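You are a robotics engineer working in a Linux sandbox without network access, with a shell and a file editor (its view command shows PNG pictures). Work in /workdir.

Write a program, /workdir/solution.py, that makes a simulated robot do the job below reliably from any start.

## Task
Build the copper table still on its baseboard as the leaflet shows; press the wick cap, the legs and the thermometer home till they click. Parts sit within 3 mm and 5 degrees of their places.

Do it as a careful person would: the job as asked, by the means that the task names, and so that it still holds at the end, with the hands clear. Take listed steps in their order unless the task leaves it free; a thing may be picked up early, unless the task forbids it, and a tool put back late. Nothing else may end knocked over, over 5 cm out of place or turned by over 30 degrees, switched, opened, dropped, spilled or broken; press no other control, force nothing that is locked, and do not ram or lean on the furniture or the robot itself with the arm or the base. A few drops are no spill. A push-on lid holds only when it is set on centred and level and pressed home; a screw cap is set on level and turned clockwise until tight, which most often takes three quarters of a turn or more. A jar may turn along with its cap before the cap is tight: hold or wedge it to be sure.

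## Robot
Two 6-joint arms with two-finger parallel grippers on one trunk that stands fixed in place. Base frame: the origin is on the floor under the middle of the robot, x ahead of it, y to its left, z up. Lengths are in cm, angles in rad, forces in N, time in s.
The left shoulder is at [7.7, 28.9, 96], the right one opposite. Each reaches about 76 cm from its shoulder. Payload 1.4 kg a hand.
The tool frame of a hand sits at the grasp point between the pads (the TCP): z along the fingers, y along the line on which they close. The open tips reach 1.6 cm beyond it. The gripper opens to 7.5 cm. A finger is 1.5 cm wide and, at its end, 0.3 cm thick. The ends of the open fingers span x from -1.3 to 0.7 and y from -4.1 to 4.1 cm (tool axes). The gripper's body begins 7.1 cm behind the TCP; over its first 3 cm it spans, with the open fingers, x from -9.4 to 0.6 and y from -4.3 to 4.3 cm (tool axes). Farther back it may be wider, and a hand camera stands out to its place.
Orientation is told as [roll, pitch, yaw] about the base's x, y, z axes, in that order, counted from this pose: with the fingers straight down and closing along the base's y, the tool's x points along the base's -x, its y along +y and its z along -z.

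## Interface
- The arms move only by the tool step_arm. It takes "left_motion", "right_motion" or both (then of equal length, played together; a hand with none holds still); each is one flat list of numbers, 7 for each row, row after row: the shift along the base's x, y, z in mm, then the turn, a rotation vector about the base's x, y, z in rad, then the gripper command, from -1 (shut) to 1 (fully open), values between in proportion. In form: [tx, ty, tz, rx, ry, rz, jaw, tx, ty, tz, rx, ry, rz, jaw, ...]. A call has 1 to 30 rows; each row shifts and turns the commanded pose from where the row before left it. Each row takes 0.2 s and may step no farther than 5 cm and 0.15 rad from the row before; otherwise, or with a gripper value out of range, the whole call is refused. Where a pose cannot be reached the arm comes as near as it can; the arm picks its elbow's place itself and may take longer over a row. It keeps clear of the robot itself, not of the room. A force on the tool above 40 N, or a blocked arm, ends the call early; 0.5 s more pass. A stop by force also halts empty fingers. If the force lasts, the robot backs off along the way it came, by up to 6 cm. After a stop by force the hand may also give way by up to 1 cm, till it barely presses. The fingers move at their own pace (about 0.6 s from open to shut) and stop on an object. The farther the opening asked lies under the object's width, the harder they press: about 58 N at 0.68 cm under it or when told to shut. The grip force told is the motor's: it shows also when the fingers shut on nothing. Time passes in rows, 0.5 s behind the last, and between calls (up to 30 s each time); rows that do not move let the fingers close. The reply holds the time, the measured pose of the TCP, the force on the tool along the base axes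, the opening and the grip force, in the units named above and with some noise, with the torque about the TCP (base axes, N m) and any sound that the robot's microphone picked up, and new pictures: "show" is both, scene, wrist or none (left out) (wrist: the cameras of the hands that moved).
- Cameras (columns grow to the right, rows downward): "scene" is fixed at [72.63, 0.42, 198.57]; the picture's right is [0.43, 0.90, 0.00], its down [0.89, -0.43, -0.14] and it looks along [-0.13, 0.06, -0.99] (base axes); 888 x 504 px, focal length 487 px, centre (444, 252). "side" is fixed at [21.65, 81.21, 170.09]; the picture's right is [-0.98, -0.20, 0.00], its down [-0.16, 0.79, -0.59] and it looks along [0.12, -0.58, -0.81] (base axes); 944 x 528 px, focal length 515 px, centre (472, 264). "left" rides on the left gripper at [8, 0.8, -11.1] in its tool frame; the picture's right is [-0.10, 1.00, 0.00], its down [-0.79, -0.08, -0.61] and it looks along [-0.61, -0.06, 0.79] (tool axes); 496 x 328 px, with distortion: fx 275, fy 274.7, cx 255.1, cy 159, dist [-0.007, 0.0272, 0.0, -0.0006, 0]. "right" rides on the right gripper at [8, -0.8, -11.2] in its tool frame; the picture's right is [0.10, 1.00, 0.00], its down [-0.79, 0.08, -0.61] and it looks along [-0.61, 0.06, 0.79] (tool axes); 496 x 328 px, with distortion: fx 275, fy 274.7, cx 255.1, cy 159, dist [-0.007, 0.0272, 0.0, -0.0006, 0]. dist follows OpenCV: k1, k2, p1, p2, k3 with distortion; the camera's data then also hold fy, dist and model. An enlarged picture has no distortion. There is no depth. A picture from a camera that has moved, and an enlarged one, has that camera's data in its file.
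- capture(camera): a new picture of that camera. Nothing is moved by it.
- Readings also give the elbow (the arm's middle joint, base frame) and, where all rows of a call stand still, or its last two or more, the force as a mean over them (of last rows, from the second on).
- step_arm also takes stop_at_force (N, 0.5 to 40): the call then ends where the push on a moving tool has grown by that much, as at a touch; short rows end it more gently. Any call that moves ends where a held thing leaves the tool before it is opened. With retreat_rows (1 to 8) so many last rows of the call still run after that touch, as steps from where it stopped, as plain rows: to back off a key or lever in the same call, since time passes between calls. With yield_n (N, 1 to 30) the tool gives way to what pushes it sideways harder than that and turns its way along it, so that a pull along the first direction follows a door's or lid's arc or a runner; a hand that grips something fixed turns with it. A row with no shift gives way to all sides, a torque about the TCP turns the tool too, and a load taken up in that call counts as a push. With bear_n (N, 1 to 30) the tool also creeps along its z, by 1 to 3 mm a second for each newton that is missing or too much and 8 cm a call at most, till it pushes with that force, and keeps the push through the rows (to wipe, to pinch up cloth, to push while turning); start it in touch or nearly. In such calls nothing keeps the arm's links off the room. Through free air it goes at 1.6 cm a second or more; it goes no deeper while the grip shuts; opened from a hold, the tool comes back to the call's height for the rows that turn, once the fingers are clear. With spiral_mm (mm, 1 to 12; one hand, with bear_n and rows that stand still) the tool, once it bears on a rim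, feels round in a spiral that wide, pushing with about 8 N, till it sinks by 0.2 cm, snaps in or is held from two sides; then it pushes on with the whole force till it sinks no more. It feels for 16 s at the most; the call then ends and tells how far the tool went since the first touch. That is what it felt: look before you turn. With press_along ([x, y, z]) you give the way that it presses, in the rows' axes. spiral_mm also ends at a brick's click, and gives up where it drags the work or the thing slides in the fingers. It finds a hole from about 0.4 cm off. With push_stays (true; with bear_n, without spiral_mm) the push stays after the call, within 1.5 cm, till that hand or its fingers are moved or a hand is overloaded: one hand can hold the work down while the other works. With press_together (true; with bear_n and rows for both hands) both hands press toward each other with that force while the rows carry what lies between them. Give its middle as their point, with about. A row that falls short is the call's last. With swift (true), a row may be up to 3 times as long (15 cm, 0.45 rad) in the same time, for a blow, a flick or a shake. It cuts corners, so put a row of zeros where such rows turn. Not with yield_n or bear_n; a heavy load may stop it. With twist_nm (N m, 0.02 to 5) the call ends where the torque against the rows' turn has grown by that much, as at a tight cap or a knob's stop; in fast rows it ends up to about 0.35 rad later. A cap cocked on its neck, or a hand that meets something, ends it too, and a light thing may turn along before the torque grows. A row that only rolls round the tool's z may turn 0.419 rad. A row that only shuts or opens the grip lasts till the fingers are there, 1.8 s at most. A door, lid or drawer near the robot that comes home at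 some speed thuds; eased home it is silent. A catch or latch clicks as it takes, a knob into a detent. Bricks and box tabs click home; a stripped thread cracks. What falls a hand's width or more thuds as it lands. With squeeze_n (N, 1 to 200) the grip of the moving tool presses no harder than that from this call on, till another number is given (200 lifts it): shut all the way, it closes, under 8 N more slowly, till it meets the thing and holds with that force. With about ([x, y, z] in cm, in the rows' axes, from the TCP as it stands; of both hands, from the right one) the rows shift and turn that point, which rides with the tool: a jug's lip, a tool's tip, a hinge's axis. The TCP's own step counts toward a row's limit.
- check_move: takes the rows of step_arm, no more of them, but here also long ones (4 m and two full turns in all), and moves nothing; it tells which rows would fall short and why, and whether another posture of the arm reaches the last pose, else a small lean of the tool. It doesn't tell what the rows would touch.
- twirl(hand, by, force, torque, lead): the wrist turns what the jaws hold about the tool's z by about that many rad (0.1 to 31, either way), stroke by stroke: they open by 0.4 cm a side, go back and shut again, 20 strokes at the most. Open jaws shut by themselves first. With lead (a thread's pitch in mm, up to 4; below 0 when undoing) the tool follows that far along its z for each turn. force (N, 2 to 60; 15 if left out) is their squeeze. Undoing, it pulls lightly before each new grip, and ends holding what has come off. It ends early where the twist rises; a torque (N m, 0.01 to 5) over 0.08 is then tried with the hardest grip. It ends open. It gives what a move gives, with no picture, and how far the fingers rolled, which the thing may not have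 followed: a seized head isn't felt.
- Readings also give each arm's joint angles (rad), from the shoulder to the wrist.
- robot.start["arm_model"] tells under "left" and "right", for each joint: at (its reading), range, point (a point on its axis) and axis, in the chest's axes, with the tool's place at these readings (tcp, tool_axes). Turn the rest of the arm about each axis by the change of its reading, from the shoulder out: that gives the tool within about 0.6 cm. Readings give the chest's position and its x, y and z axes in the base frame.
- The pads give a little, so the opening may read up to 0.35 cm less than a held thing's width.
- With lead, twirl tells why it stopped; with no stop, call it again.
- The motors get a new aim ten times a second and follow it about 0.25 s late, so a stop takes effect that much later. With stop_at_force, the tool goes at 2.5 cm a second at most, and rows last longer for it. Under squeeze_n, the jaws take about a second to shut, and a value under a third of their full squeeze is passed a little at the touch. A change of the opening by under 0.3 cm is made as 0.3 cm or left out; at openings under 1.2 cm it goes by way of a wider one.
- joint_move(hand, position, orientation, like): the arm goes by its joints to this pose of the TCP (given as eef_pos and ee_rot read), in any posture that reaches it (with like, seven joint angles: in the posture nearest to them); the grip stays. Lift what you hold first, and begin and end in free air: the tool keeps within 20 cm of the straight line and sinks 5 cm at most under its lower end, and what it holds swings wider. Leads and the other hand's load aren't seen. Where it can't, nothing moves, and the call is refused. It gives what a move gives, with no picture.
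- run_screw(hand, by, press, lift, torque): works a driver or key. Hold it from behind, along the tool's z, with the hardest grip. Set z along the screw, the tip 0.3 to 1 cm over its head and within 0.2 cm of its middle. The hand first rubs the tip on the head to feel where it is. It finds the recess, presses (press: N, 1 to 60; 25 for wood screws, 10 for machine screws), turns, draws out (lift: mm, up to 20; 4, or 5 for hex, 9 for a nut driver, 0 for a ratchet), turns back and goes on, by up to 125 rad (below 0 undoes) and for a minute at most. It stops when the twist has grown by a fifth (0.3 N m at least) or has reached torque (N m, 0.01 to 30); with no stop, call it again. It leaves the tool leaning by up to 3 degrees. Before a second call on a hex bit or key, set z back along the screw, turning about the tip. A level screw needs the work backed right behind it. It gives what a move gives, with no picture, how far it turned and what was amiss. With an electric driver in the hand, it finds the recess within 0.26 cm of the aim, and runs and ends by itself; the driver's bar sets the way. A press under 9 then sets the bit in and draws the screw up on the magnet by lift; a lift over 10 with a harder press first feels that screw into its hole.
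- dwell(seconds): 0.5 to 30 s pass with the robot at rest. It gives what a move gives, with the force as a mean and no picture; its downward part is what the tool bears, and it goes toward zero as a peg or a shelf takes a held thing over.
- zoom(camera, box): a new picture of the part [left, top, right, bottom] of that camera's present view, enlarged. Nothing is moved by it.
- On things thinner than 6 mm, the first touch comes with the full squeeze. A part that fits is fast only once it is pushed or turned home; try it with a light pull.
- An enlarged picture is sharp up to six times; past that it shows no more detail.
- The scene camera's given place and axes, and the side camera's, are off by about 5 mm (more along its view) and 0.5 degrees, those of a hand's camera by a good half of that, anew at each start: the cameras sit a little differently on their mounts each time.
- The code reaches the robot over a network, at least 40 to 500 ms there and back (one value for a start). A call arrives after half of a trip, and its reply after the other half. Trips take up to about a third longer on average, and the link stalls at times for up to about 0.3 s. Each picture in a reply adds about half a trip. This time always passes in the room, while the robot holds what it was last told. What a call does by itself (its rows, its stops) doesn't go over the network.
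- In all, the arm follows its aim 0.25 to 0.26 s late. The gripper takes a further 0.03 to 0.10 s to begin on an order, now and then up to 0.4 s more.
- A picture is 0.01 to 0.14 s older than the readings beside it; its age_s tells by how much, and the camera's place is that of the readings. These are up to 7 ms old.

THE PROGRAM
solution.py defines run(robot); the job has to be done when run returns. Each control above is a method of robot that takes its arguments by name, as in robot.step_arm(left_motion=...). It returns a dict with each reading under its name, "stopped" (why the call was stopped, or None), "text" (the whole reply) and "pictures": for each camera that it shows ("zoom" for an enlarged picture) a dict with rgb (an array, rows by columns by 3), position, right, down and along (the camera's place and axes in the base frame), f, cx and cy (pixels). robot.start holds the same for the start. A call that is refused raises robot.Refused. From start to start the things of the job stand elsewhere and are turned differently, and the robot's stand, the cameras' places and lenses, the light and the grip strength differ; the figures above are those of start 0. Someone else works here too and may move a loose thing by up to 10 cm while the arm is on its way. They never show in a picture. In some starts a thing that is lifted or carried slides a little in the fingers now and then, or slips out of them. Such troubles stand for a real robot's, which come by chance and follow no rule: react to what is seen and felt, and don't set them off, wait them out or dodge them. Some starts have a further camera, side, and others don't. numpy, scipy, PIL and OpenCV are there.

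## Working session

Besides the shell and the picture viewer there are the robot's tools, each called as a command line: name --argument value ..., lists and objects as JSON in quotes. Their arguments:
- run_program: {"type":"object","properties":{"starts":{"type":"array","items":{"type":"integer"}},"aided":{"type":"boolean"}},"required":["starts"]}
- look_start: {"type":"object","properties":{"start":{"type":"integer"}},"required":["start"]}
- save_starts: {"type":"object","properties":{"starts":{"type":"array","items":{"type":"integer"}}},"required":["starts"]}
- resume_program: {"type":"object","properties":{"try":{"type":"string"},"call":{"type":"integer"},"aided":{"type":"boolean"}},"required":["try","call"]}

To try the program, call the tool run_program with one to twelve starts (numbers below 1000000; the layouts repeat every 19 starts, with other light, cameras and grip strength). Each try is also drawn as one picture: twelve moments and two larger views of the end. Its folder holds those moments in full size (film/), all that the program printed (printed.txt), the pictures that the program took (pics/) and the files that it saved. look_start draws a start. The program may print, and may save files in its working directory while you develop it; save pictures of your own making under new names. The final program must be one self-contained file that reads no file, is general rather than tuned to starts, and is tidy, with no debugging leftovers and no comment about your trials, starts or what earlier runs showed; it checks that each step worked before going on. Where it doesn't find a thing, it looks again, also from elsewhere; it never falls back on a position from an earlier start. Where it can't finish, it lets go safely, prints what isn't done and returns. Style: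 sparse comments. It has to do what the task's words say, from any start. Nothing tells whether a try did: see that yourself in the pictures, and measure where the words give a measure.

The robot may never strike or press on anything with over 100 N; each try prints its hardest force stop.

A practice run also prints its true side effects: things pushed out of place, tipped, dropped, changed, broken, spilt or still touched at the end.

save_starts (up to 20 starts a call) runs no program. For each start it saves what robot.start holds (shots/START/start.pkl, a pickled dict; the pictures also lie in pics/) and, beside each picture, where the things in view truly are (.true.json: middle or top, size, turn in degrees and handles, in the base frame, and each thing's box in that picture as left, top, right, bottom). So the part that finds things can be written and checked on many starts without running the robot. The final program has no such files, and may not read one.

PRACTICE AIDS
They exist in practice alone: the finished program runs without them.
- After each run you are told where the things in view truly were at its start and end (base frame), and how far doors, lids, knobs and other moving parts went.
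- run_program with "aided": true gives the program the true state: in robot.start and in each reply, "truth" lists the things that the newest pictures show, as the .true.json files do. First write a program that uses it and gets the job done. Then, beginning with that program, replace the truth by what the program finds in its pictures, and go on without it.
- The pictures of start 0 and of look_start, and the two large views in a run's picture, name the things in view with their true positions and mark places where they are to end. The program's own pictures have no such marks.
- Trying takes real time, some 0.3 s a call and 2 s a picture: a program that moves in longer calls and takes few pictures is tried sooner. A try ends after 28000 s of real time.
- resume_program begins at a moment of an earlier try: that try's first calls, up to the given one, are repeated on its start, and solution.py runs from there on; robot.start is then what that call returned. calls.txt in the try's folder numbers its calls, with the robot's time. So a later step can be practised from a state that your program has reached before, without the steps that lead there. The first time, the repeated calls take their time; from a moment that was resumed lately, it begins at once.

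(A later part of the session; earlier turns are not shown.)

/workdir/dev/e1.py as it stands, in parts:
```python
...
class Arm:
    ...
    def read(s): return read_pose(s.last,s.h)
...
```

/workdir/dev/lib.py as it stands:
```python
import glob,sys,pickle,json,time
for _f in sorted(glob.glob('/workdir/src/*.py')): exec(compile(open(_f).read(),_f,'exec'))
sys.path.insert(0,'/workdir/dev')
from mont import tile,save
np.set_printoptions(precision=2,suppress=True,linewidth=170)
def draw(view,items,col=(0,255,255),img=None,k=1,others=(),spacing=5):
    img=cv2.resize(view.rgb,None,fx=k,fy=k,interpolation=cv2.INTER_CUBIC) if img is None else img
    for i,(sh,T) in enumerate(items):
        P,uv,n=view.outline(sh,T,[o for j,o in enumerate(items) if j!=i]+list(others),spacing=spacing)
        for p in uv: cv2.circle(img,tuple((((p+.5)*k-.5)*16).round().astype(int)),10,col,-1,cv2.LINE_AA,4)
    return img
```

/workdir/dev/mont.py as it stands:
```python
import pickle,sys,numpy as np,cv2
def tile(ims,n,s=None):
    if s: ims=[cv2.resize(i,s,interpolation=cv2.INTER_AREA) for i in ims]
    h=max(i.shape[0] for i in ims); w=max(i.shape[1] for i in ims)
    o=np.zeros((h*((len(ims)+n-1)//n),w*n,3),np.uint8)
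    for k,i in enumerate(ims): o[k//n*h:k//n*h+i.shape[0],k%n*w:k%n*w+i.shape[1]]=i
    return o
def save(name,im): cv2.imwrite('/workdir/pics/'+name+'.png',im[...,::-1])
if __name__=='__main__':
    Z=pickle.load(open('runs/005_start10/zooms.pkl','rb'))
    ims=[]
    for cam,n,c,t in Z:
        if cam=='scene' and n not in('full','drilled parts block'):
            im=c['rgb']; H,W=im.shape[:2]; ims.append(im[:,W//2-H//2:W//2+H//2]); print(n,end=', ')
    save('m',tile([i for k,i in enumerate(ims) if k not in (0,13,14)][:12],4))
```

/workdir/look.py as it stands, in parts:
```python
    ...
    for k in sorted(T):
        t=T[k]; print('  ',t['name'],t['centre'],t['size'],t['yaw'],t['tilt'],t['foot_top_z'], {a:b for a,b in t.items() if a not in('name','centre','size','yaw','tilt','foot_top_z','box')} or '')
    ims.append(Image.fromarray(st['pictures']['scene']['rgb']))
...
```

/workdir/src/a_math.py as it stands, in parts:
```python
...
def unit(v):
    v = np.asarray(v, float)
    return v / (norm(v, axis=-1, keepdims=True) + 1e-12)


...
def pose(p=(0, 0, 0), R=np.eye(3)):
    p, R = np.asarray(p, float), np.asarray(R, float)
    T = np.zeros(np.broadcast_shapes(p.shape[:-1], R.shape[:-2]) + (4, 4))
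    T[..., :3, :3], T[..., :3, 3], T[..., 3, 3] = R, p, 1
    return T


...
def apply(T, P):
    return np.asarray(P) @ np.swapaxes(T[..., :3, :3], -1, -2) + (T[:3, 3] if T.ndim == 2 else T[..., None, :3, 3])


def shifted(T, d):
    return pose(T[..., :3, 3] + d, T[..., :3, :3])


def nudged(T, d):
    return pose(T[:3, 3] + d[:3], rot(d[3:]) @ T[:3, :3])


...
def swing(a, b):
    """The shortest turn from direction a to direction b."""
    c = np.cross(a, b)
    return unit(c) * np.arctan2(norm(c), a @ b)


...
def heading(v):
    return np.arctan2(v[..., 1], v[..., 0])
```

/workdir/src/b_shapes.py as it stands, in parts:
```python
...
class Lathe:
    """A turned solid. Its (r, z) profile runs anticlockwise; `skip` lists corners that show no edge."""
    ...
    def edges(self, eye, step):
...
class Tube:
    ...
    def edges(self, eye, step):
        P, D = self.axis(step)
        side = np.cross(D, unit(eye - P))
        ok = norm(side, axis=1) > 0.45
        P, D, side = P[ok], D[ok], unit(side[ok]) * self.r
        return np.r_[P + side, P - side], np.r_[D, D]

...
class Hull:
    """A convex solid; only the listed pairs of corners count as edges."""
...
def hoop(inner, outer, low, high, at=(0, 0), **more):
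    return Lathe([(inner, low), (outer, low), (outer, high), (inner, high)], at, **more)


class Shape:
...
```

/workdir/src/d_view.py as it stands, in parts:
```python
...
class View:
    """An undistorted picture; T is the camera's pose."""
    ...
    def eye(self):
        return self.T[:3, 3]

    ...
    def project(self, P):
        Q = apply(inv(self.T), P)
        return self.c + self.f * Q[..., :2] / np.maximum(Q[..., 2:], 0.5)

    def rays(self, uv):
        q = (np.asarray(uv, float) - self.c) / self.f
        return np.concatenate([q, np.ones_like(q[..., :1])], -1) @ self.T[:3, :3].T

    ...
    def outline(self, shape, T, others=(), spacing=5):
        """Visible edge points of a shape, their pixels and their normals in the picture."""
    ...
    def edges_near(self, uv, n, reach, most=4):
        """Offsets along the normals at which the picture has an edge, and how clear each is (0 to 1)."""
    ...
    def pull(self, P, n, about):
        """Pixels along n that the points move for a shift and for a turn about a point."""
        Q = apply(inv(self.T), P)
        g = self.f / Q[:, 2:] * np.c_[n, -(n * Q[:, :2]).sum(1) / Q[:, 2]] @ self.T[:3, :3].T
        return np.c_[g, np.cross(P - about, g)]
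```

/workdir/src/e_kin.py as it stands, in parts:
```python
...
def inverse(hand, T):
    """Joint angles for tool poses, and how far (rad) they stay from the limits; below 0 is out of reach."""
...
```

```bash
cd /workdir; head -22 runs/006_start16/log.txt; cat > dev/t.py <<'EOF'
exec(open('/workdir/dev/lib.py').read())
D=pickle.load(open('runs/006_start10/cal.pkl','rb'))
ims=[D['hand'][i][3]['rgb'] for i in (0,1,2,3)]+[D['fingers'][i][3]['rgb'] for i in (0,2,4,5)]
a=tile(ims,4)
b=tile([x[1]['rgb'][:504,200:696] for x in D['left']+D['right']],4)
save('m',np.vstack([a,b]))
print([f[1] for f in D['fingers']])
EOF
python3 dev/t.py
```

```text
left t 3.2 q [ 1.18 -0.04  1.83  1.36  0.01 -0.02] lag*1000 [ 7.67 -9.79  8.79 -2.15 -8.95  8.67] F [1.6, 1.1, 0.3] 
right t 6.2 q [-1.28 -0.07  1.85  1.36 -0.    0.01] lag*1000 [-4.1  -7.32 10.42  1.86  3.07  2.9 ] F [0.7, -0.9, 0.5] 
left t 12.0 q [-0.46  0.35  1.35  1.37 -0.02 -1.21] lag*1000 [ -2.17  14.09 -10.35  -1.16   6.43  -3.93] F [-2.8, 2.1, -1.5] 
left t 14.7 q [-0.53  0.03  1.86  0.99  0.05 -0.72] lag*1000 [  0.38 -12.96  12.61  -7.53   5.75   4.22] F [2.7, -0.7, 1.0] 
left t 19.1 q [-0.27  0.07  1.98  0.74 -0.26  1.29] lag*1000 [ 10.41   8.21   2.49  -3.89 -13.62  10.75] F [0.0, -0.2, 0.4] 
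left t 22.4 q [-0.15 -0.05  2.11  0.77 -0.43  0.41] lag*1000 [  7.63 -16.81  13.1    1.13  -6.15  -6.05] F [1.2, -1.2, 1.0] 
left t 25.6 q [-0.14  0.29  1.51  1.26 -0.35 -0.51] lag*1000 [  1.66  17.49 -16.26   8.53   7.42  -1.23] F [-2.8, 0.1, -0.5] 
left t 29.7 q [ 0.04  0.37  1.58  1.27 -0.5   1.32] lag*1000 [  4.53   9.04   0.39   5.02 -10.95   3.13] F [-1.3, -0.7, 0.7] 
left t 32.7 q [-0.49  0.25  1.71  1.04  0.09  0.26] lag*1000 [-0.3  -9.69  4.33 -5.39  9.4  -7.12] F [1.1, 0.0, -0.1] 
left t 35.0 q [-0.75 -0.26  2.22  0.84  0.31  0.21] lag*1000 [-11.7  -10.27   7.27  -5.5    8.81 -11.03] F [1.8, -1.0, 1.2] 
left t 37.6 q [-0.01 -0.43  2.41  0.76 -0.32  0.34] lag*1000 [-5.17 -0.05  2.33 -4.9  -4.01 -4.11] F [-0.1, -1.8, 0.2] 
left t 40.7 q [ 0.02  0.35  1.59  1.1  -0.53  1.23] lag*1000 [  5.26   9.44   0.2   -4.57 -11.27   3.17] F [-2.8, -1.4, -1.7] 
left t 44.4 q [-0.38  0.49  1.34  1.2  -0.07 -0.3 ] lag*1000 [-2.76  0.77  4.92 -1.44  5.76 -6.9 ] F [-3.9, 1.7, -1.4] 
left t 46.9 q [-0.81  0.33  1.56  1.27  0.24 -0.42] lag*1000 [  4.53 -18.07  10.78   1.74   7.05   0.55] F [3.8, -3.1, 1.4] 
left t 51.0 q [ 0.08  0.21  1.8   0.99 -0.52  1.68] lag*1000 [ 10.04  -2.59  -2.09   1.32 -14.56  13.64] F [0.3, -0.8, -0.5] 
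left t 54.1 q [-0.84  0.3   1.63  1.02  0.39  1.04] lag*1000 [ -9.19   2.     6.99   2.46  11.26 -11.61] F [2.3, -1.0, 0.4] 
left t 56.8 q [-0.76  0.38  1.39  1.27  0.25  0.45] lag*1000 [ -4.     3.47   2.91  -0.42  -3.44 -12.17] F [-1.6, 1.9, -0.2] 
left t 59.7 q [-0.69  0.64  1.23  1.41  0.2  -0.26] lag*1000 [ 6.04  5.06  7.88 -7.27 -5.88 -0.63] F [-2.8, 1.1, -1.0] 
left t 63.1 q [-0.46  0.39  1.33  1.37 -0.01 -1.2 ] lag*1000 [  2.99 -22.72  14.54  -1.87  -2.36 -10.15] F [2.0, -2.7, 1.4] 
left t 65.8 q [-0.52  0.03  1.86  0.98  0.05 -0.72] lag*1000 [ -3.01 -14.4    6.58   0.9    7.22   9.72] F [1.8, -0.4, 1.2] 
left t 68.5 q [-0.    0.1   1.74  1.2   0.01 -0.  ] lag*1000 [ 2.97  3.78  4.75 -5.57 -7.51  4.94] F [-2.3, 0.4, -1.6] 
left t 69.9 q [-0.    0.1   1.74  1.2   0.01 -0.  ] lag*1000 [ 1.99  3.41  5.17 -5.6  -7.41  3.97] F [-1.8, 0.6, -0.2] 
[7.51, 5.59, 3.81, 1.89, 0.0, 7.51, 5.59, 3.81, 1.89, 0.0]
```

View /workdir/pics/m.png

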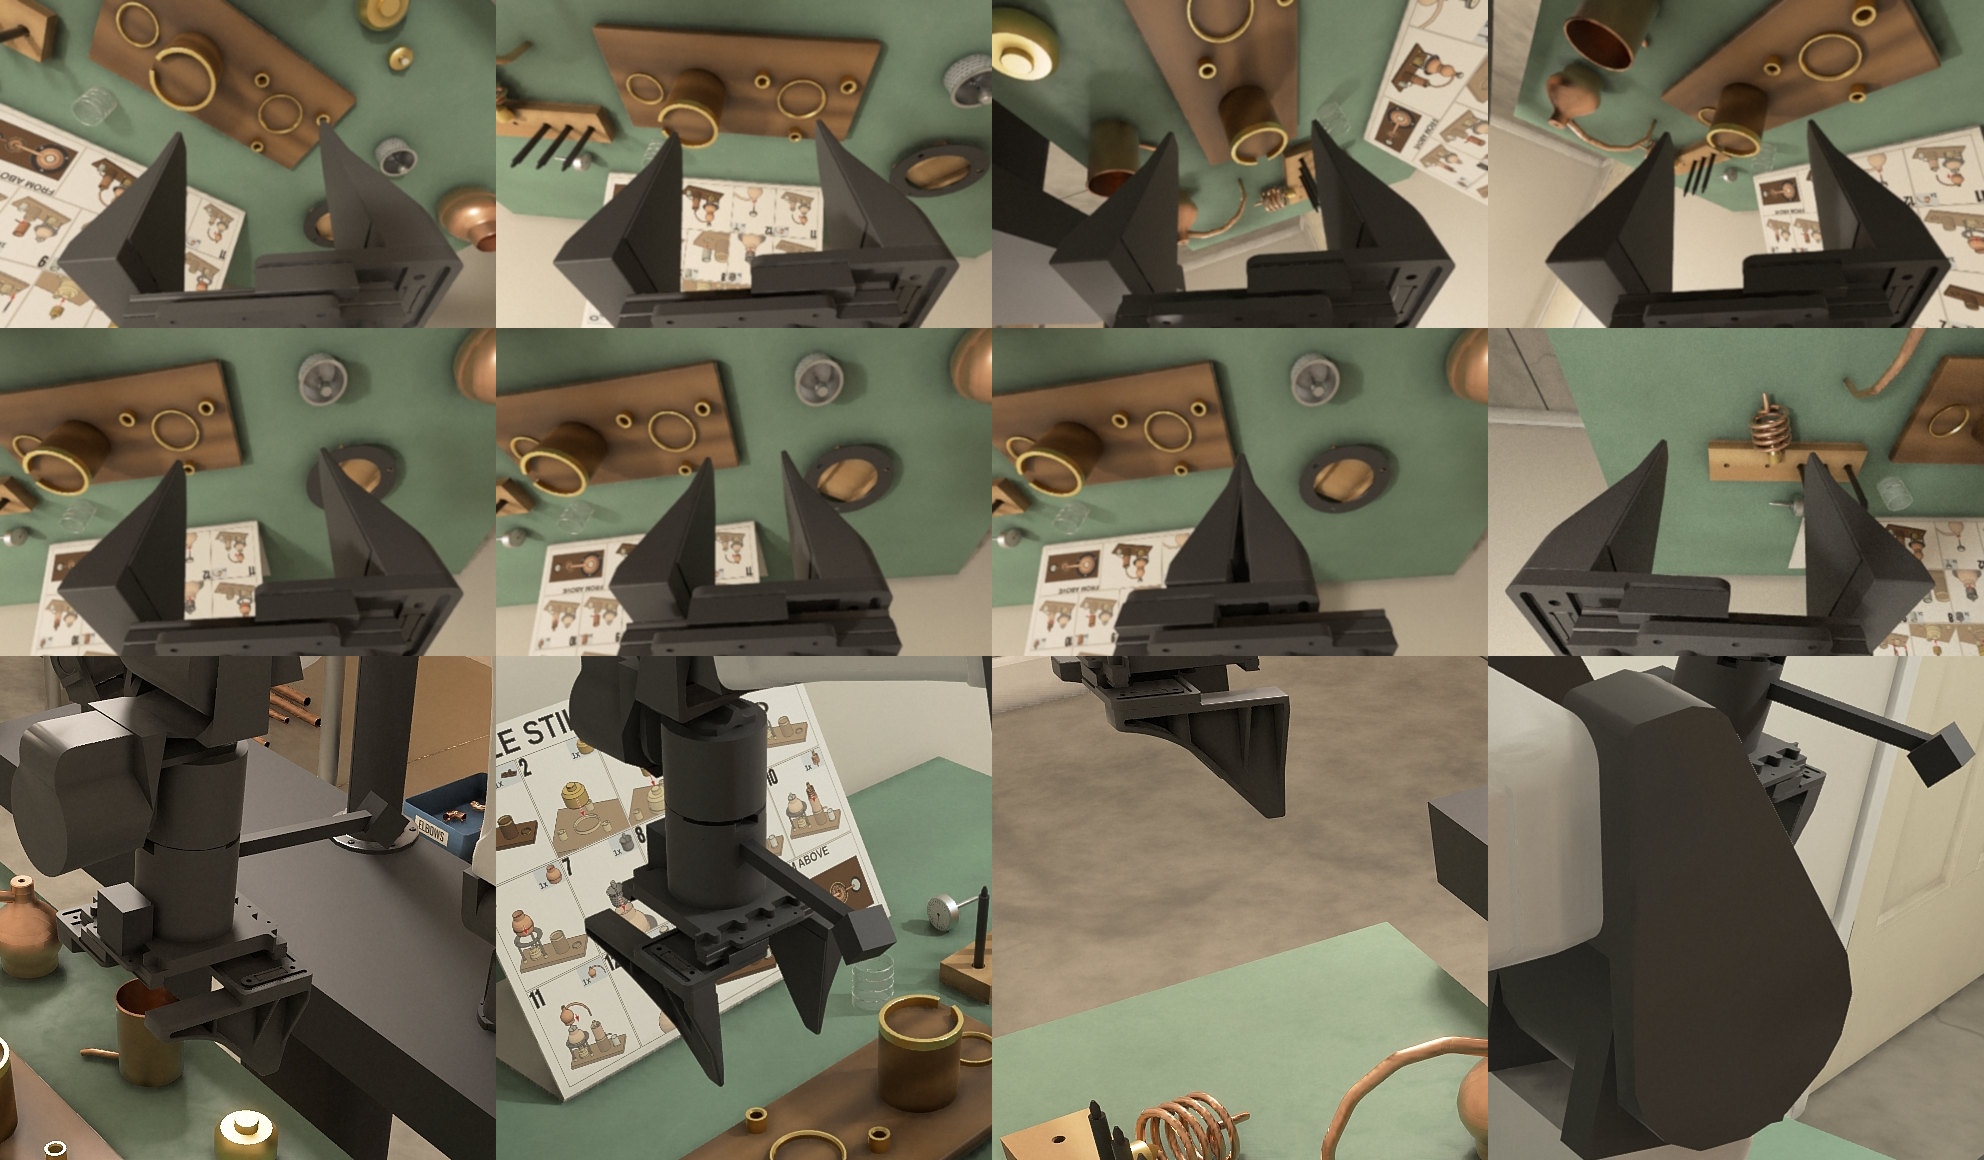

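```bash
cd /workdir; cat >> src/d_view.py <<'EOF'
    def smaller(self, k):
        size = (self.size / k).astype(int)
        rgb = cv2.resize(self.rgb[:int(size[1] * k), :int(size[0] * k)], tuple(size), interpolation=cv2.INTER_AREA)
        cx, cy = (self.c + 0.5) / k
        return View(dict(rgb=rgb, f=self.f / k, cx=cx, cy=cy), self.T)

    def edge_maps(self, pad):
        """For each of 12 directions, how much more of such an edge lies at a pixel than round about."""
        gx, gy = self.slopes
        xx, xy, yy = (cv2.GaussianBlur((a * b).sum(2), (0, 0), 0.8) for a, b in ((gx, gx), (gx, gy), (gy, gy)))
        maps = []
        for a in np.arange(12) * np.pi / 12:
            across = np.maximum(xx * np.cos(a) ** 2 + xy * np.sin(2 * a) + yy * np.sin(a) ** 2, 0).astype(np.float32)
            m = np.maximum(np.sqrt(across) - 1.3 * np.sqrt(np.abs(xx + yy - across)), 0)
            m = cv2.GaussianBlur(m / (m + 3), (0, 0), 0.8)
            maps.append(np.pad(m - 0.7 * cv2.blur(m, (15, 15)), pad))
        return maps


def slide(maps, pad, uv, n, window):
    """The edge score of an outline at every shift of up to `window` pixels."""
    total = np.zeros((2 * window + 1,) * 2, np.float32)
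    bins = np.round(heading(n) / (np.pi / 12)).astype(int) % 12
    for (u, v), b in zip(np.round(uv).astype(int) + pad - window, bins):
        total += maps[b][v:v + 2 * window + 1, u:u + 2 * window + 1]
    return total


def peaks(score, count, apart):
    top = np.flatnonzero(score >= cv2.dilate(score, np.ones((2 * apart + 1,) * 2, np.uint8)))
    top = top[np.argsort(-score.flat[top])[:count]]
    return [(score.flat[i], np.array(np.unravel_index(i, score.shape)[::-1])) for i in top]


def belief(shift, turn):
    """An information matrix from the doubts in place (cm) and turn (degrees)."""
    return np.diag(np.r_[np.ones(3) * shift, np.ones(3) * turn * DEG] ** -2.0)


class Fit:
    """Moves a group of shapes, rigidly tied to the pose T, onto the edges in the pictures."""

    def __init__(self, views, group, T, prior, others=(), gates=(10, 5, 3), mean=None):
        mean = T if mean is None else mean
        for reach in gates:
            J, offsets, clear = [np.zeros((0, 6))], [np.zeros((0, 4))], [np.zeros((0, 4))]
            placed = [(shape, T @ L) for shape, L in group]
            for view in views:
                for i, (shape, Ts) in enumerate(placed):
                    P, uv, n = view.outline(shape, Ts, placed[:i] + placed[i + 1:] + list(others))
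                    if len(P):
                        o, w = view.edges_near(uv, n, reach + 1)
                        J.append(view.pull(P, n, T[:3, 3])), offsets.append(o), clear.append(w)
            J, offsets, clear = map(np.concatenate, (J, offsets, clear))
            d, away = np.zeros(6), gap(mean, T)
            for sigma in np.geomspace(reach * 0.6, max(0.8, reach * 0.2), 7):
                miss = offsets - (J @ d)[:, None]
                w = clear * np.exp(-0.5 * (miss / sigma) ** 2)
                w /= 0.15 + w.sum(1, keepdims=True)
                trust = 0.15 / max(sigma, 1) ** 2
                self.info = trust * (J.T * w.sum(1)) @ J
                d += 1.3 * np.linalg.solve(self.info + prior, trust * J.T @ (w * miss).sum(1) - prior @ (away + d))
            T = nudged(T, d)
        near = (clear * np.exp(-0.5 * ((offsets - (J @ d)[:, None]) / 1.0) ** 2)).max(1)
        self.T, self.count, self.total = T, len(near), near.sum()
        self.score = self.total / max(self.count, 20)
        self.strain = gap(mean, T) @ prior @ gap(mean, T)


def hunt(view, group, guesses, window, others=(), count=3):
    """Slides each guessed pose over the picture; gives the best as (score, guess, pixel shift)."""
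    maps, found = view.edge_maps(window), []
    for T in guesses:
        placed = [(shape, T @ L) for shape, L in group]
        lines = [view.outline(*placed[i], placed[:i] + placed[i + 1:] + list(others), 3) for i in range(len(placed))]
        uv, n = (np.concatenate([line[k] for line in lines]) for k in (1, 2))
        if len(uv) > 10:
            score = slide(maps, window, uv, n, window) / np.sqrt(len(uv))
            found += [(s, T, at - window) for s, at in peaks(score, count, 2)]
    return sorted(found, key=lambda c: -c[0])


def orbit(view, T, turn):
    """The pose T, turned about the camera."""
    return pose(view.eye + rot(turn) @ (T[:3, 3] - view.eye), rot(turn) @ T[:3, :3])


def swung(view, T, point, shift):
    """The pose T, turned about the camera so that a point on it shifts by so many pixels."""
    uv = view.project(point)
    return orbit(view, T, swing(unit(view.rays(uv)), unit(view.rays(uv + shift))))

EOF
cat > dev/shapefit.py <<'EOF'
exec(open('/workdir/dev/lib.py').read())
def shapefit(make,par,obs,free,iters=4,reach=(5,4,3,3,3,3,3,3),psig=.1,skip=None):
    """obs: list of dict(views,T,prior,others). Jointly refines poses and named shape parameters."""
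    par=dict(par); p0=dict(par)
    for it in range(iters):
        sh=make(par); alt=[make({**par,k:par[k]+.004}) for k in free]
        H=np.eye(len(free))/psig**2; g=-np.array([par[k]-p0[k] for k in free])/psig**2; sc=[]
        for o in obs:
            o.setdefault('T0',o['T'])
            f=Fit(o['views'],[(sh,np.eye(4))],o['T'],o['prior'],o.get('others',()),gates=(4,3),mean=o['T0']); o['T']=T=f.T; sc.append(f.score)
            JJ,rr,ww=[],[],[]
            for v in o['views']:
                P,uv,n=v.outline(sh,T,o.get('others',()))
                if not len(P): continue
                off,w=v.edges_near(uv,n,reach[it]+1); w=w*np.exp(-.5*(off/(reach[it]*.5))**2); w/=.15+w.sum(1,keepdims=True)
                step=5*norm(apply(T,sh.centre)-v.eye)/v.f; e=apply(inv(T),v.eye)
                cols=[]
                for a in alt:
                    Q=apply(T,np.concatenate([s.edges(e,step)[0] for s in a.solids])); dist,i=cKDTree(Q).query(P)
                    cols.append(np.where(dist<.03,((v.project(Q[i])-uv)*n).sum(1)/.004,0))
                JJ.append(np.c_[v.pull(P,n,T[:3,3]),np.array(cols).T]); ww.append(w.sum(1)); rr.append((w*off).sum(1))
            if not JJ: continue
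            J,r,w=map(np.concatenate,(JJ,rr,ww)); A=.15*(J.T*w)@J; b=.15*J.T@r; A[:6,:6]+=o['prior']; b[:6]-=o['prior']@gap(o['T0'],T)
            K=np.linalg.solve(A[:6,:6],A[:6,6:]); H+=A[6:,6:]-A[6:,:6]@K; g+=b[6:]-K.T@b[:6]
        d=np.linalg.solve(H,g)*1.3
        for k,x in zip(free,d): par[k]+=x
        print('score',np.mean(sc).round(3),'step',abs(d).max().round(3))
    print(', '.join('%s=%.3f(%.3f)'%(k,par[k],s) for k,s in zip(free,np.sqrt(np.diag(np.linalg.inv(H))))))
    return par
def coarse(views,sh,T,others=(),deg=7,rolls=(-6,-3,0,3,6),scales=(.95,1,1.05),prior=None,size=150):
    v=views[0]; c=apply(T,sh.centre); k=max(1,2*sh.radius*v.f/norm(c-v.eye)/size); s=v.smaller(k)
    G=[shifted(orbit(v,T,unit(c-v.eye)*r*DEG),(c-v.eye)*(z-1)) for r in rolls for z in scales]
    best=None
    for sc,Tg,sft in hunt(s,[(sh,np.eye(4))],G,int(s.f*deg*DEG)+2,others)[:3]:
        f=Fit(views,[(sh,np.eye(4))],swung(s,Tg,c,sft),belief(2,4) if prior is None else prior,others,gates=(12,8,5,3))
        if best is None or f.total>best.total: best=f
    return best
def board(p):
    g=type('P',(),p)
    t=g.top
    S=[box((-g.L,-g.W,0),(g.L,g.W,t)),hoop(g.bi,g.bo,t,g.bh,(g.bx,0),skip=(0,)),hoop(g.gi,g.go,t,g.gh,(g.gx,0),skip=(0,)),
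       Lathe([(0,t),(g.po,t),(g.po,g.pf),(0,g.pf)],(g.px,0),skip=(2,)),hoop(g.pi,g.po,g.pf,g.ph,(g.px,0),notch=.23)]
    for a in (90,210,330):
        S.append(Lathe([(g.si,t),(g.so,t),(g.so,g.sh),(g.sc,g.sh),(g.si,g.sh-.2)],(g.bx+g.sr*np.cos(a*DEG),g.sr*np.sin(a*DEG)),skip=(0,4)))
    return Shape(*S)
BP=dict(L=16,W=7.5,top=1.6,bi=2.75,bo=3.0,bh=2.1,bx=-8.5,gi=2.1,go=2.35,gh=2.1,gx=11.8,po=3.45,pi=3.05,pf=8.0,ph=8.9,px=4.5,si=.53,so=.9,sh=3.0,sc=.62,sr=5.8)
def truepose(t):
    return pose([*t['centre'][:2],t['foot_top_z'][0]],rot(EZ*t['yaw']*DEG))
EOF
cat > dev/t.py <<'EOF'
exec(open('/workdir/dev/shapefit.py').read())
obs=[]; sh=board(BP)
for s in (3,10,12):
    Z=pickle.load(open(f'runs/005_start{s}/zooms.pkl','rb'))
    for cam in ('scene','side'):
        z=[x for x in Z if x[0]==cam and x[1]=='still baseboard']
        V=[View(x[2]) for x in z]; T=truepose(z[0][3]); t0=time.time()
        f=coarse(V,sh,T,deg=1.5,rolls=(0,),scales=(1,),prior=belief(.7,.7),size=300); print(s,cam,f.score,f.count,gap(T,f.T),time.time()-t0)
        obs.append(dict(views=V[1:],T=f.T,prior=belief(.7,.7)))
p=shapefit(board,BP,obs,[k for k in BP if k not in('L','si')],iters=7,reach=(8,6,5,4,3,3,3),psig=.3)
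sh=board(p)
save('m',tile([draw(o['views'][k],[(sh,o['T'])]) for o in (obs[2],obs[4]) for k in (0,1)],2))
EOF
python3 dev/t.py
```

```text
3 scene 0.4606624802770962 3426 [ 1.65  0.64 -0.63  0.01 -0.01  0.  ] 1.2980003356933594
3 side 0.5637703509968608 3115 [ 0.6  -1.37 -0.14 -0.    0.    0.  ] 1.0607032775878906
10 scene 0.5535158939389088 3059 [-0.21 -0.5  -0.27 -0.    0.01  0.  ] 1.108952522277832
10 side 0.4322168564339681 3452 [ 1.18 -1.32 -1.44 -0.02 -0.   -0.02] 1.1484096050262451
12 scene 0.4682028767478039 3433 [-0.02  0.1  -0.17  0.01 -0.   -0.01] 1.0140995979309082
12 side 0.44030561376033817 3887 [ 0.38  0.96 -0.53  0.   -0.   -0.01] 1.1524152755737305
score 0.466 step 0.105
score 0.564 step 0.07
score 0.599 step 0.065
score 0.605 step 0.045
score 0.608 step 0.019
score 0.616 step 0.03
score 0.622 step 0.021
W=7.501(0.003), top=1.349(0.007), bi=2.673(0.004), bo=2.895(0.004), bh=1.922(0.008), bx=-8.504(0.005), gi=2.145(0.006), go=2.232(0.005), gh=1.989(0.009), gx=11.847(0.007), po=3.383(0.002), pi=2.997(0.004), pf=7.727(0.009), ph=8.587(0.009), px=4.548(0.006), so=0.839(0.003), sh=2.893(0.008), sc=0.626(0.005), sr=5.825(0.004)
```

View /workdir/pics/m.png

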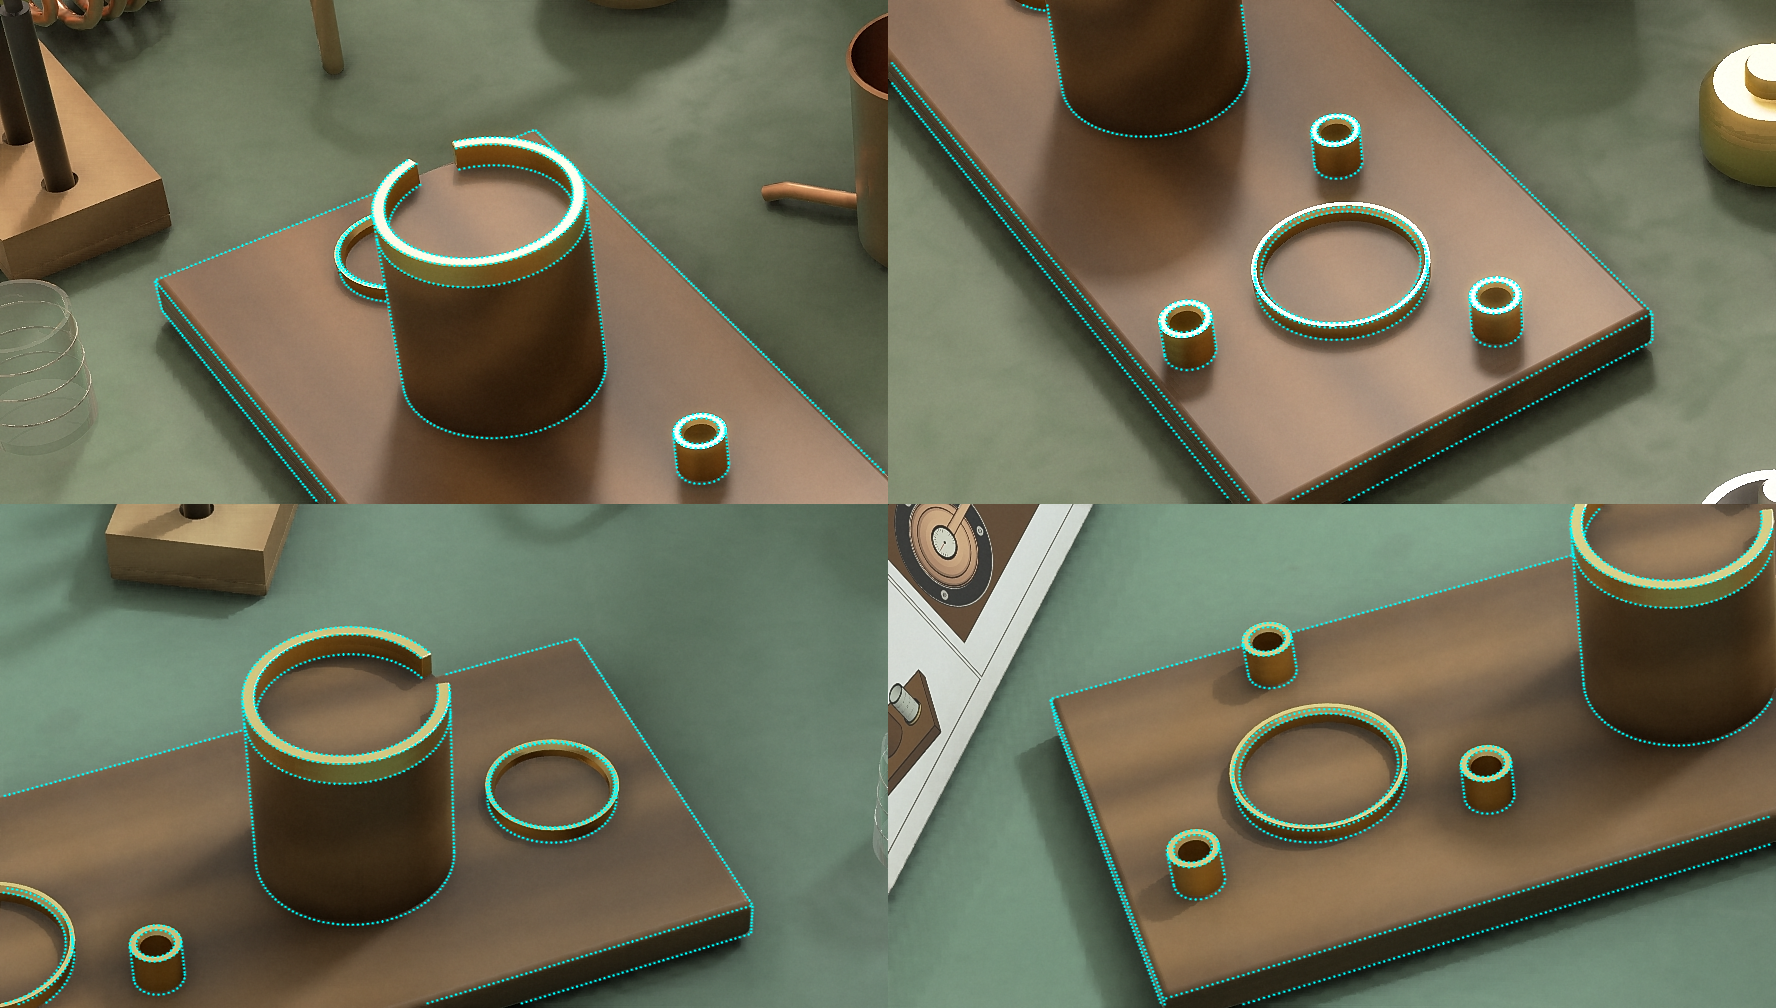

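```bash
cd /workdir; python3 - <<'EOF'
s=open('dev/shapefit.py').read()
i=s.index('def board(p)'); j=s.index('def truepose')
s=s[:i]+'''def slab(L,W,low,high,b):
    sx=[(1,1),(-1,1),(-1,-1),(1,-1),(1,1)]
    hull=Hull([(x*(L-u),y*(W-u),z) for x,y in sx[:4] for u,z in((b,low),(0,low+b),(0,high-b),(b,high))])
    return [hull]+[Tube([(x*(L-b),y*(W-b),z) for x,y in sx],b) for z in(high-b,low+b)]
def board(p):
    g=type('P',(),p)
    t=g.top
    seat=lambda i,o,h,c,at,sk=(0,4): Lathe([(i,t),(o,t),(o,h),(c,h),(i,h-(c-i)*1.5)],at,skip=sk)
    S=slab(g.L,g.W,g.low,t,g.bev)+[hoop(g.bi,g.bo,t,g.bh,(g.bx,0)),hoop(g.gi,g.go,t,g.gh,(g.gx,0)),
       Lathe([(0,t),(g.po,t),(g.po,g.pf),(0,g.pf)],(g.px,0),skip=(2,)),hoop(g.pi,g.po,g.pf,g.ph,(g.px,0),notch=.23)]
    for a in (90,210,330):
        S.append(seat(g.si,g.so,g.sh,g.sc,(g.bx+g.sr*np.cos(a*DEG),g.sr*np.sin(a*DEG))))
    return Shape(*S)
BP=dict(L=16,W=7.5,top=1.6,low=0,bev=.2,bi=2.75,bo=2.97,bh=2.3,bx=-8.5,gi=2.08,go=2.3,gh=2.3,gx=11.8,po=3.38,pi=3.0,pf=8.0,ph=8.85,px=4.5,si=.53,so=.85,sh=3.15,sc=.62,sr=5.8)
'''+s[j:]
open('dev/shapefit.py','w').write(s)
EOF
cat > dev/t.py <<'EOF'
exec(open('/workdir/dev/shapefit.py').read())
obs=[]; sh=board(BP)
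for s in (3,10,12):
    Z=pickle.load(open(f'runs/005_start{s}/zooms.pkl','rb'))
    for cam in ('scene','side'):
        z=[x for x in Z if x[0]==cam and x[1]=='still baseboard']
        V=[View(x[2]) for x in z]; T=truepose(z[0][3]); t0=time.time()
        f=coarse(V,sh,T,deg=1.5,rolls=(0,),scales=(1,),prior=belief(.7,.7),size=300)
        obs.append(dict(views=V[1:],T=f.T,prior=belief(.7,.7)))
for s in (16,2,10):
    D=pickle.load(open(f'runs/006_start{s}/cal.pkl','rb')); T=truepose(D['truth'][0])
    for h,cmd,read,full,z in D['hand'][::5]:
        V=[View(full),View(z)]; t0=time.time()
        f=coarse(V,sh,T,size=250); print(s,h,round(f.score,2),f.count,round(time.time()-t0,1),end=' | ')
        if f.score>.3: obs.append(dict(views=V[1:],T=f.T,prior=belief(3,5)))
p=shapefit(board,BP,obs,[k for k in BP if k not in('bx','si','top')],iters=7,reach=(5,4,4,3,3,3,3),psig=.3)
sh=board(p)
save('m',tile([draw(o['views'][0],[(sh,o['T'])],k=1.8,spacing=6) for o in obs[7:30:6]],2))
EOF
python3 dev/t.py
```

```text
16 left 0.64 1177 0.6 | 16 left 0.67 905 0.6 | 16 left 0.7 1206 0.6 | 16 left 0.54 1518 0.7 | 16 right 0.58 1346 0.7 | 16 right 0.54 1067 0.6 | 16 right 0.58 1029 0.6 | 16 right 0.61 1240 0.6 | 2 left 0.62 1264 0.6 | 2 left 0.57 1300 0.6 | 2 left 0.71 887 0.6 | 2 left 0.58 1184 0.6 | 2 right 0.62 1037 0.6 | 2 right 0.62 1176 0.6 | 2 right 0.64 1043 0.6 | 2 right 0.69 1133 0.6 | 10 left 0.58 1236 0.6 | 10 left 0.58 900 0.6 | 10 left 0.59 945 0.6 | 10 left 0.58 914 0.6 | 10 right 0.57 1295 0.6 | 10 right 0.52 1024 0.6 | 10 right 0.56 979 0.6 | 10 right 0.59 1182 0.6 | score 0.618 step 0.125
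score 0.643 step 0.075
score 0.66 step 0.012
score 0.658 step 0.019
score 0.671 step 0.016
score 0.677 step 0.009
score 0.677 step 0.004
L=15.972(0.008), W=7.475(0.005), low=0.009(0.010), bev=0.282(0.011), bi=2.814(0.004), bo=2.959(0.003), bh=2.225(0.006), gi=2.150(0.005), go=2.286(0.004), gh=2.119(0.007), gx=11.786(0.010), po=3.378(0.003), pi=2.979(0.003), pf=7.831(0.008), ph=8.671(0.007), px=4.495(0.007), so=0.843(0.003), sh=3.015(0.006), sc=0.625(0.004), sr=5.795(0.004)
```

View /workdir/pics/m.png

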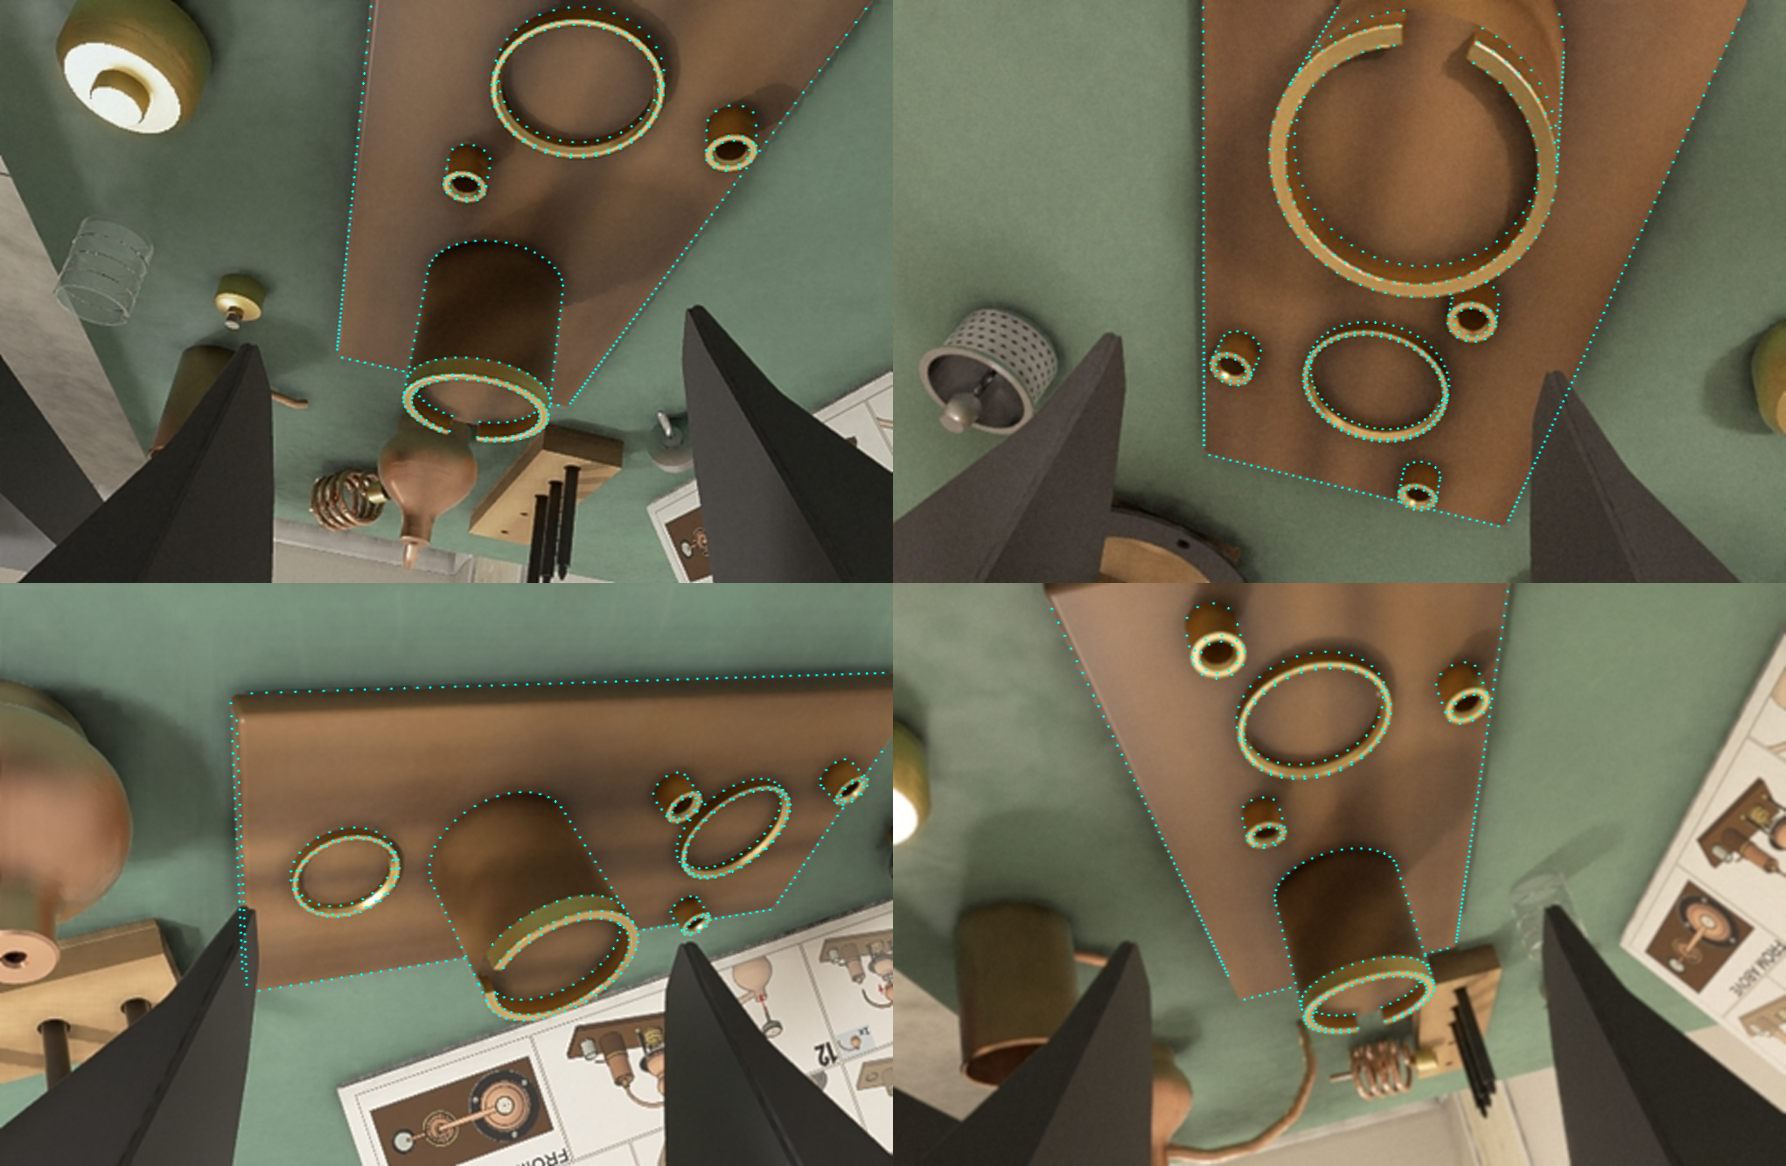

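```bash
cd /workdir; cat > dev/t.py <<'EOF'
exec(open('/workdir/dev/shapefit.py').read())
BP=dict(L=15.98,W=7.48,top=1.8,low=.2,bev=.28,bi=2.8,bo=2.96,bh=2.42,bx=-8.5,gi=2.14,go=2.29,gh=2.32,gx=11.8,po=3.38,pi=2.98,pf=8.03,ph=8.87,px=4.5,si=.53,so=.845,sh=3.21,sc=.625,sr=5.8)
sh=board(BP); out={}
for s in (16,2,10):
    D=pickle.load(open(f'runs/006_start{s}/cal.pkl','rb')); T=truepose(D['truth'][0])
    for h,cmd,read,full,z in D['hand']:
        V=[View(full),View(z)]
        f=coarse(V,sh,T,size=250); f=Fit(V,[(sh,np.eye(4))],f.T,belief(3,5),gates=(3,3))
        C=T@inv(f.T)@V[0].T; true=C@inv(V[0].T)@read
        out.setdefault((s,h),[]).append(dict(cmd=cmd,read=read,cam=V[0].T,obs=inv(V[0].T)@f.T,info=f.info,score=f.score,board=T,Tfit=f.T))
        if s==16: print(h,'%.2f'%f.score,inverse(h,read)[0],'err',gap(read,true)[:3],gap(read,true)[3:]/DEG,'dq',(inverse(h,true)[0]-inverse(h,read)[0])/DEG)
pickle.dump(out,open('dev/cal_obs.pkl','wb'))
EOF
python3 dev/t.py
```

```text
left 0.66 [-0.46  0.35  1.35  1.37 -0.02 -1.21] err [ 0.32  0.14 -0.24] [-0.7   0.12  1.22] dq [ 0.73  0.03  0.62 -0.87 -0.64 -0.54]
left 0.68 [-0.53  0.03  1.86  0.99  0.05 -0.72] err [ 0.27 -0.05 -0.15] [-0.81  0.39  1.06] dq [ 0.64  0.45 -0.04 -0.46 -0.76 -0.64]
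left 0.75 [-0.27  0.07  1.98  0.74 -0.26  1.29] err [-0.47 -0.32 -0.14] [-0.73  0.21  0.72] dq [-0.51 -0.79  1.23 -0.81 -0.28 -1.47]
left 0.68 [-0.15 -0.05  2.11  0.77 -0.43  0.41] err [-0.07 -0.42  0.12] [-0.69  0.26  0.68] dq [-0.49 -0.2   0.11 -0.37 -0.33 -1.46]
left 0.65 [-0.14  0.29  1.51  1.26 -0.35 -0.51] err [ 0.32 -0.15 -0.06] [-0.71  0.11  0.95] dq [ 0.21  0.39 -0.14 -0.54 -0.66 -0.85]
left 0.71 [ 0.04  0.37  1.58  1.27 -0.5   1.32] err [-0.15 -0.41  0.11] [-0.56 -0.15  0.99] dq [-0.33 -0.87  1.01 -0.98 -0.65 -1.47]
left 0.55 [-0.49  0.25  1.71  1.04  0.09  0.26] err [-0.04 -0.17 -0.21] [-0.82  0.49  0.88] dq [ 0.24  0.28  0.05 -0.22 -0.86 -0.77]
left 0.63 [-0.75 -0.26  2.22  0.84  0.31  0.21] err [-0.16 -0.24 -0.42] [-0.8   0.29  0.99] dq [-0.22  0.29  0.58 -0.77 -0.34 -1.47]
left 0.62 [-0.01 -0.43  2.41  0.76 -0.32  0.34] err [ 0.08 -0.4   0.01] [-1.05 -0.11  0.69] dq [-0.4  -0.12  0.29 -0.76 -0.53 -1.49]
left 0.72 [ 0.02  0.35  1.59  1.1  -0.53  1.23] err [-0.26 -0.41  0.09] [-0.75  0.14  0.86] dq [-0.3  -0.82  1.08 -0.84 -0.62 -1.43]
left 0.72 [-0.38  0.49  1.34  1.2  -0.07 -0.3 ] err [ 0.26 -0.1  -0.21] [-0.67  0.14  1.28] dq [ 0.35  0.41 -0.08 -0.52 -0.57 -1.  ]
left 0.60 [-0.81  0.33  1.56  1.27  0.24 -0.42] err [ 0.09 -0.18 -0.49] [-0.59  0.21  1.42] dq [ 0.33  0.44  0.42 -0.89 -0.58 -1.1 ]
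left 0.72 [ 0.08  0.21  1.8   0.99 -0.52  1.68] err [-0.37 -0.38  0.04] [-0.77  0.13  0.87] dq [-0.31 -1.02  1.28 -0.82 -0.58 -1.47]
left 0.73 [-0.84  0.3   1.63  1.02  0.39  1.04] err [-0.44  0.03 -0.73] [-0.54  0.24  1.08] dq [-0.28 -0.14  1.64 -1.15 -0.27 -1.56]
left 0.67 [-0.76  0.38  1.39  1.27  0.25  0.45] err [-0.34 -0.36 -0.48] [-0.41  0.27  0.9 ] dq [-0.5   0.22  0.66 -0.61 -0.34 -1.48]
left 0.55 [-0.69  0.64  1.23  1.41  0.2  -0.26] err [ 0.06 -0.37 -0.55] [-0.6  -0.21  1.35] dq [-0.01  0.46  0.32 -1.06 -0.51 -1.33]
left 0.67 [-0.46  0.39  1.33  1.37 -0.01 -1.2 ] err [ 0.27  0.05 -0.26] [-0.61  0.09  1.  ] dq [ 0.53  0.1   0.55 -0.85 -0.56 -0.5 ]
left 0.68 [-0.52  0.03  1.86  0.98  0.05 -0.72] err [ 0.28 -0.02 -0.16] [-0.8   0.38  1.15] dq [ 0.68  0.43  0.01 -0.48 -0.73 -0.69]
right 0.58 [ 0.99  0.52  1.3   1.03 -0.18  0.26] err [-0.23  0.13 -0.7 ] [-0.9   0.1   0.06] dq [ 0.51  0.85  0.22 -0.21 -0.52  0.32]
right 0.64 [ 0.83  0.95  0.69  1.25 -0.01 -0.79] err [-0.35 -0.14 -0.78] [-0.74 -0.1   0.15] dq [ 0.38 -1.21  4.05 -2.37 -0.61  0.08]
right 0.60 [0.7  0.81 0.83 1.32 0.23 0.04] err [-0.36  0.22 -0.59] [-0.84  0.06  0.25] dq [ 0.7   0.14  1.03 -0.65 -0.67  0.36]
right 0.62 [ 0.57  0.54  1.31  1.02  0.31 -0.67] err [-0.45  0.1  -0.56] [-0.74 -0.07  0.08] dq [ 0.7  -0.4   1.79 -1.17 -0.8   0.45]
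right 0.63 [ 0.57  0.48  1.46  0.84  0.36 -1.22] err [-0.26 -0.2  -0.64] [-0.67 -0.14 -0.12] dq [ 0.22 -0.35  1.86 -1.31 -0.72  0.1 ]
right 0.59 [ 0.2   0.08  2.02  0.71  0.52 -1.22] err [-0.3   0.01 -0.4 ] [-0.2  -0.01 -0.02] dq [ 0.23 -0.37  1.31 -1.01 -0.27  0.2 ]
right 0.63 [ 0.55  0.16  1.91  0.67  0.26 -1.03] err [-0.32 -0.11 -0.53] [-0.52 -0.18 -0.05] dq [ 0.4  -0.31  1.58 -1.21 -0.67  0.22]
right 0.57 [ 0.69  0.18  1.97  0.41  0.28 -0.03] err [-0.22  0.05 -0.44] [-0.89 -0.06 -0.16] dq [ 0.64  0.32  0.36 -0.23 -1.05  0.29]
right 0.60 [ 0.63 -0.    2.05  0.62  0.18  0.41] err [-0.24  0.31 -0.32] [-0.73  0.07  0.16] dq [ 1.03  0.51 -0.   -0.12 -0.88  0.53]
right 0.53 [ 0.67 -0.08  2.25  0.36  0.07 -0.51] err [-0.26 -0.03 -0.53] [-0.7  -0.05 -0.29] dq [ 0.68  0.25  0.92 -0.81 -1.03  0.46]
right 0.59 [0.53 0.37 1.41 1.14 0.34 0.94] err [-0.06  0.41 -0.36] [-0.51  0.14  0.28] dq [ 0.71  0.77 -0.41 -0.09 -0.45  0.36]
right 0.49 [ 0.83  0.37  1.64  0.71 -0.12 -0.24] err [-0.18 -0.09 -0.63] [-0.82  0.14 -0.08] dq [ 0.29  0.5   0.67 -0.44 -0.56  0.16]
right 0.62 [ 0.54  0.52  1.31  1.14  0.3  -0.89] err [-0.42 -0.01 -0.46] [-0.64 -0.19  0.03] dq [ 0.56 -0.74  2.11 -1.32 -0.73  0.42]
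right 0.63 [ 0.65  0.15  1.88  0.7   0.05 -1.05] err [-0.23 -0.22 -0.59] [-0.55 -0.12 -0.13] dq [ 0.21 -0.16  1.56 -1.16 -0.6   0.11]
right 0.58 [ 0.82 -0.13  2.26  0.44 -0.07  0.29] err [-0.16  0.13 -0.44] [-0.81  0.1  -0.08] dq [ 0.76  0.82  0.07 -0.19 -0.85  0.45]
right 0.59 [ 0.55  0.78  0.82  1.45  0.33 -1.14] err [-0.45 -0.05 -0.51] [-0.58 -0.21  0.11] dq [ 0.47 -1.71  4.12 -2.38 -0.64  0.32]
right 0.56 [ 0.99  0.55  1.29  1.02 -0.18  0.26] err [-0.15  0.03 -0.76] [-0.94  0.14  0.02] dq [ 0.36  0.85  0.35 -0.3  -0.48  0.22]
right 0.64 [ 0.83  0.95  0.69  1.24 -0.01 -0.79] err [-0.36 -0.16 -0.77] [-0.76 -0.13  0.15] dq [ 0.38 -1.27  4.14 -2.4  -0.64  0.08]
```

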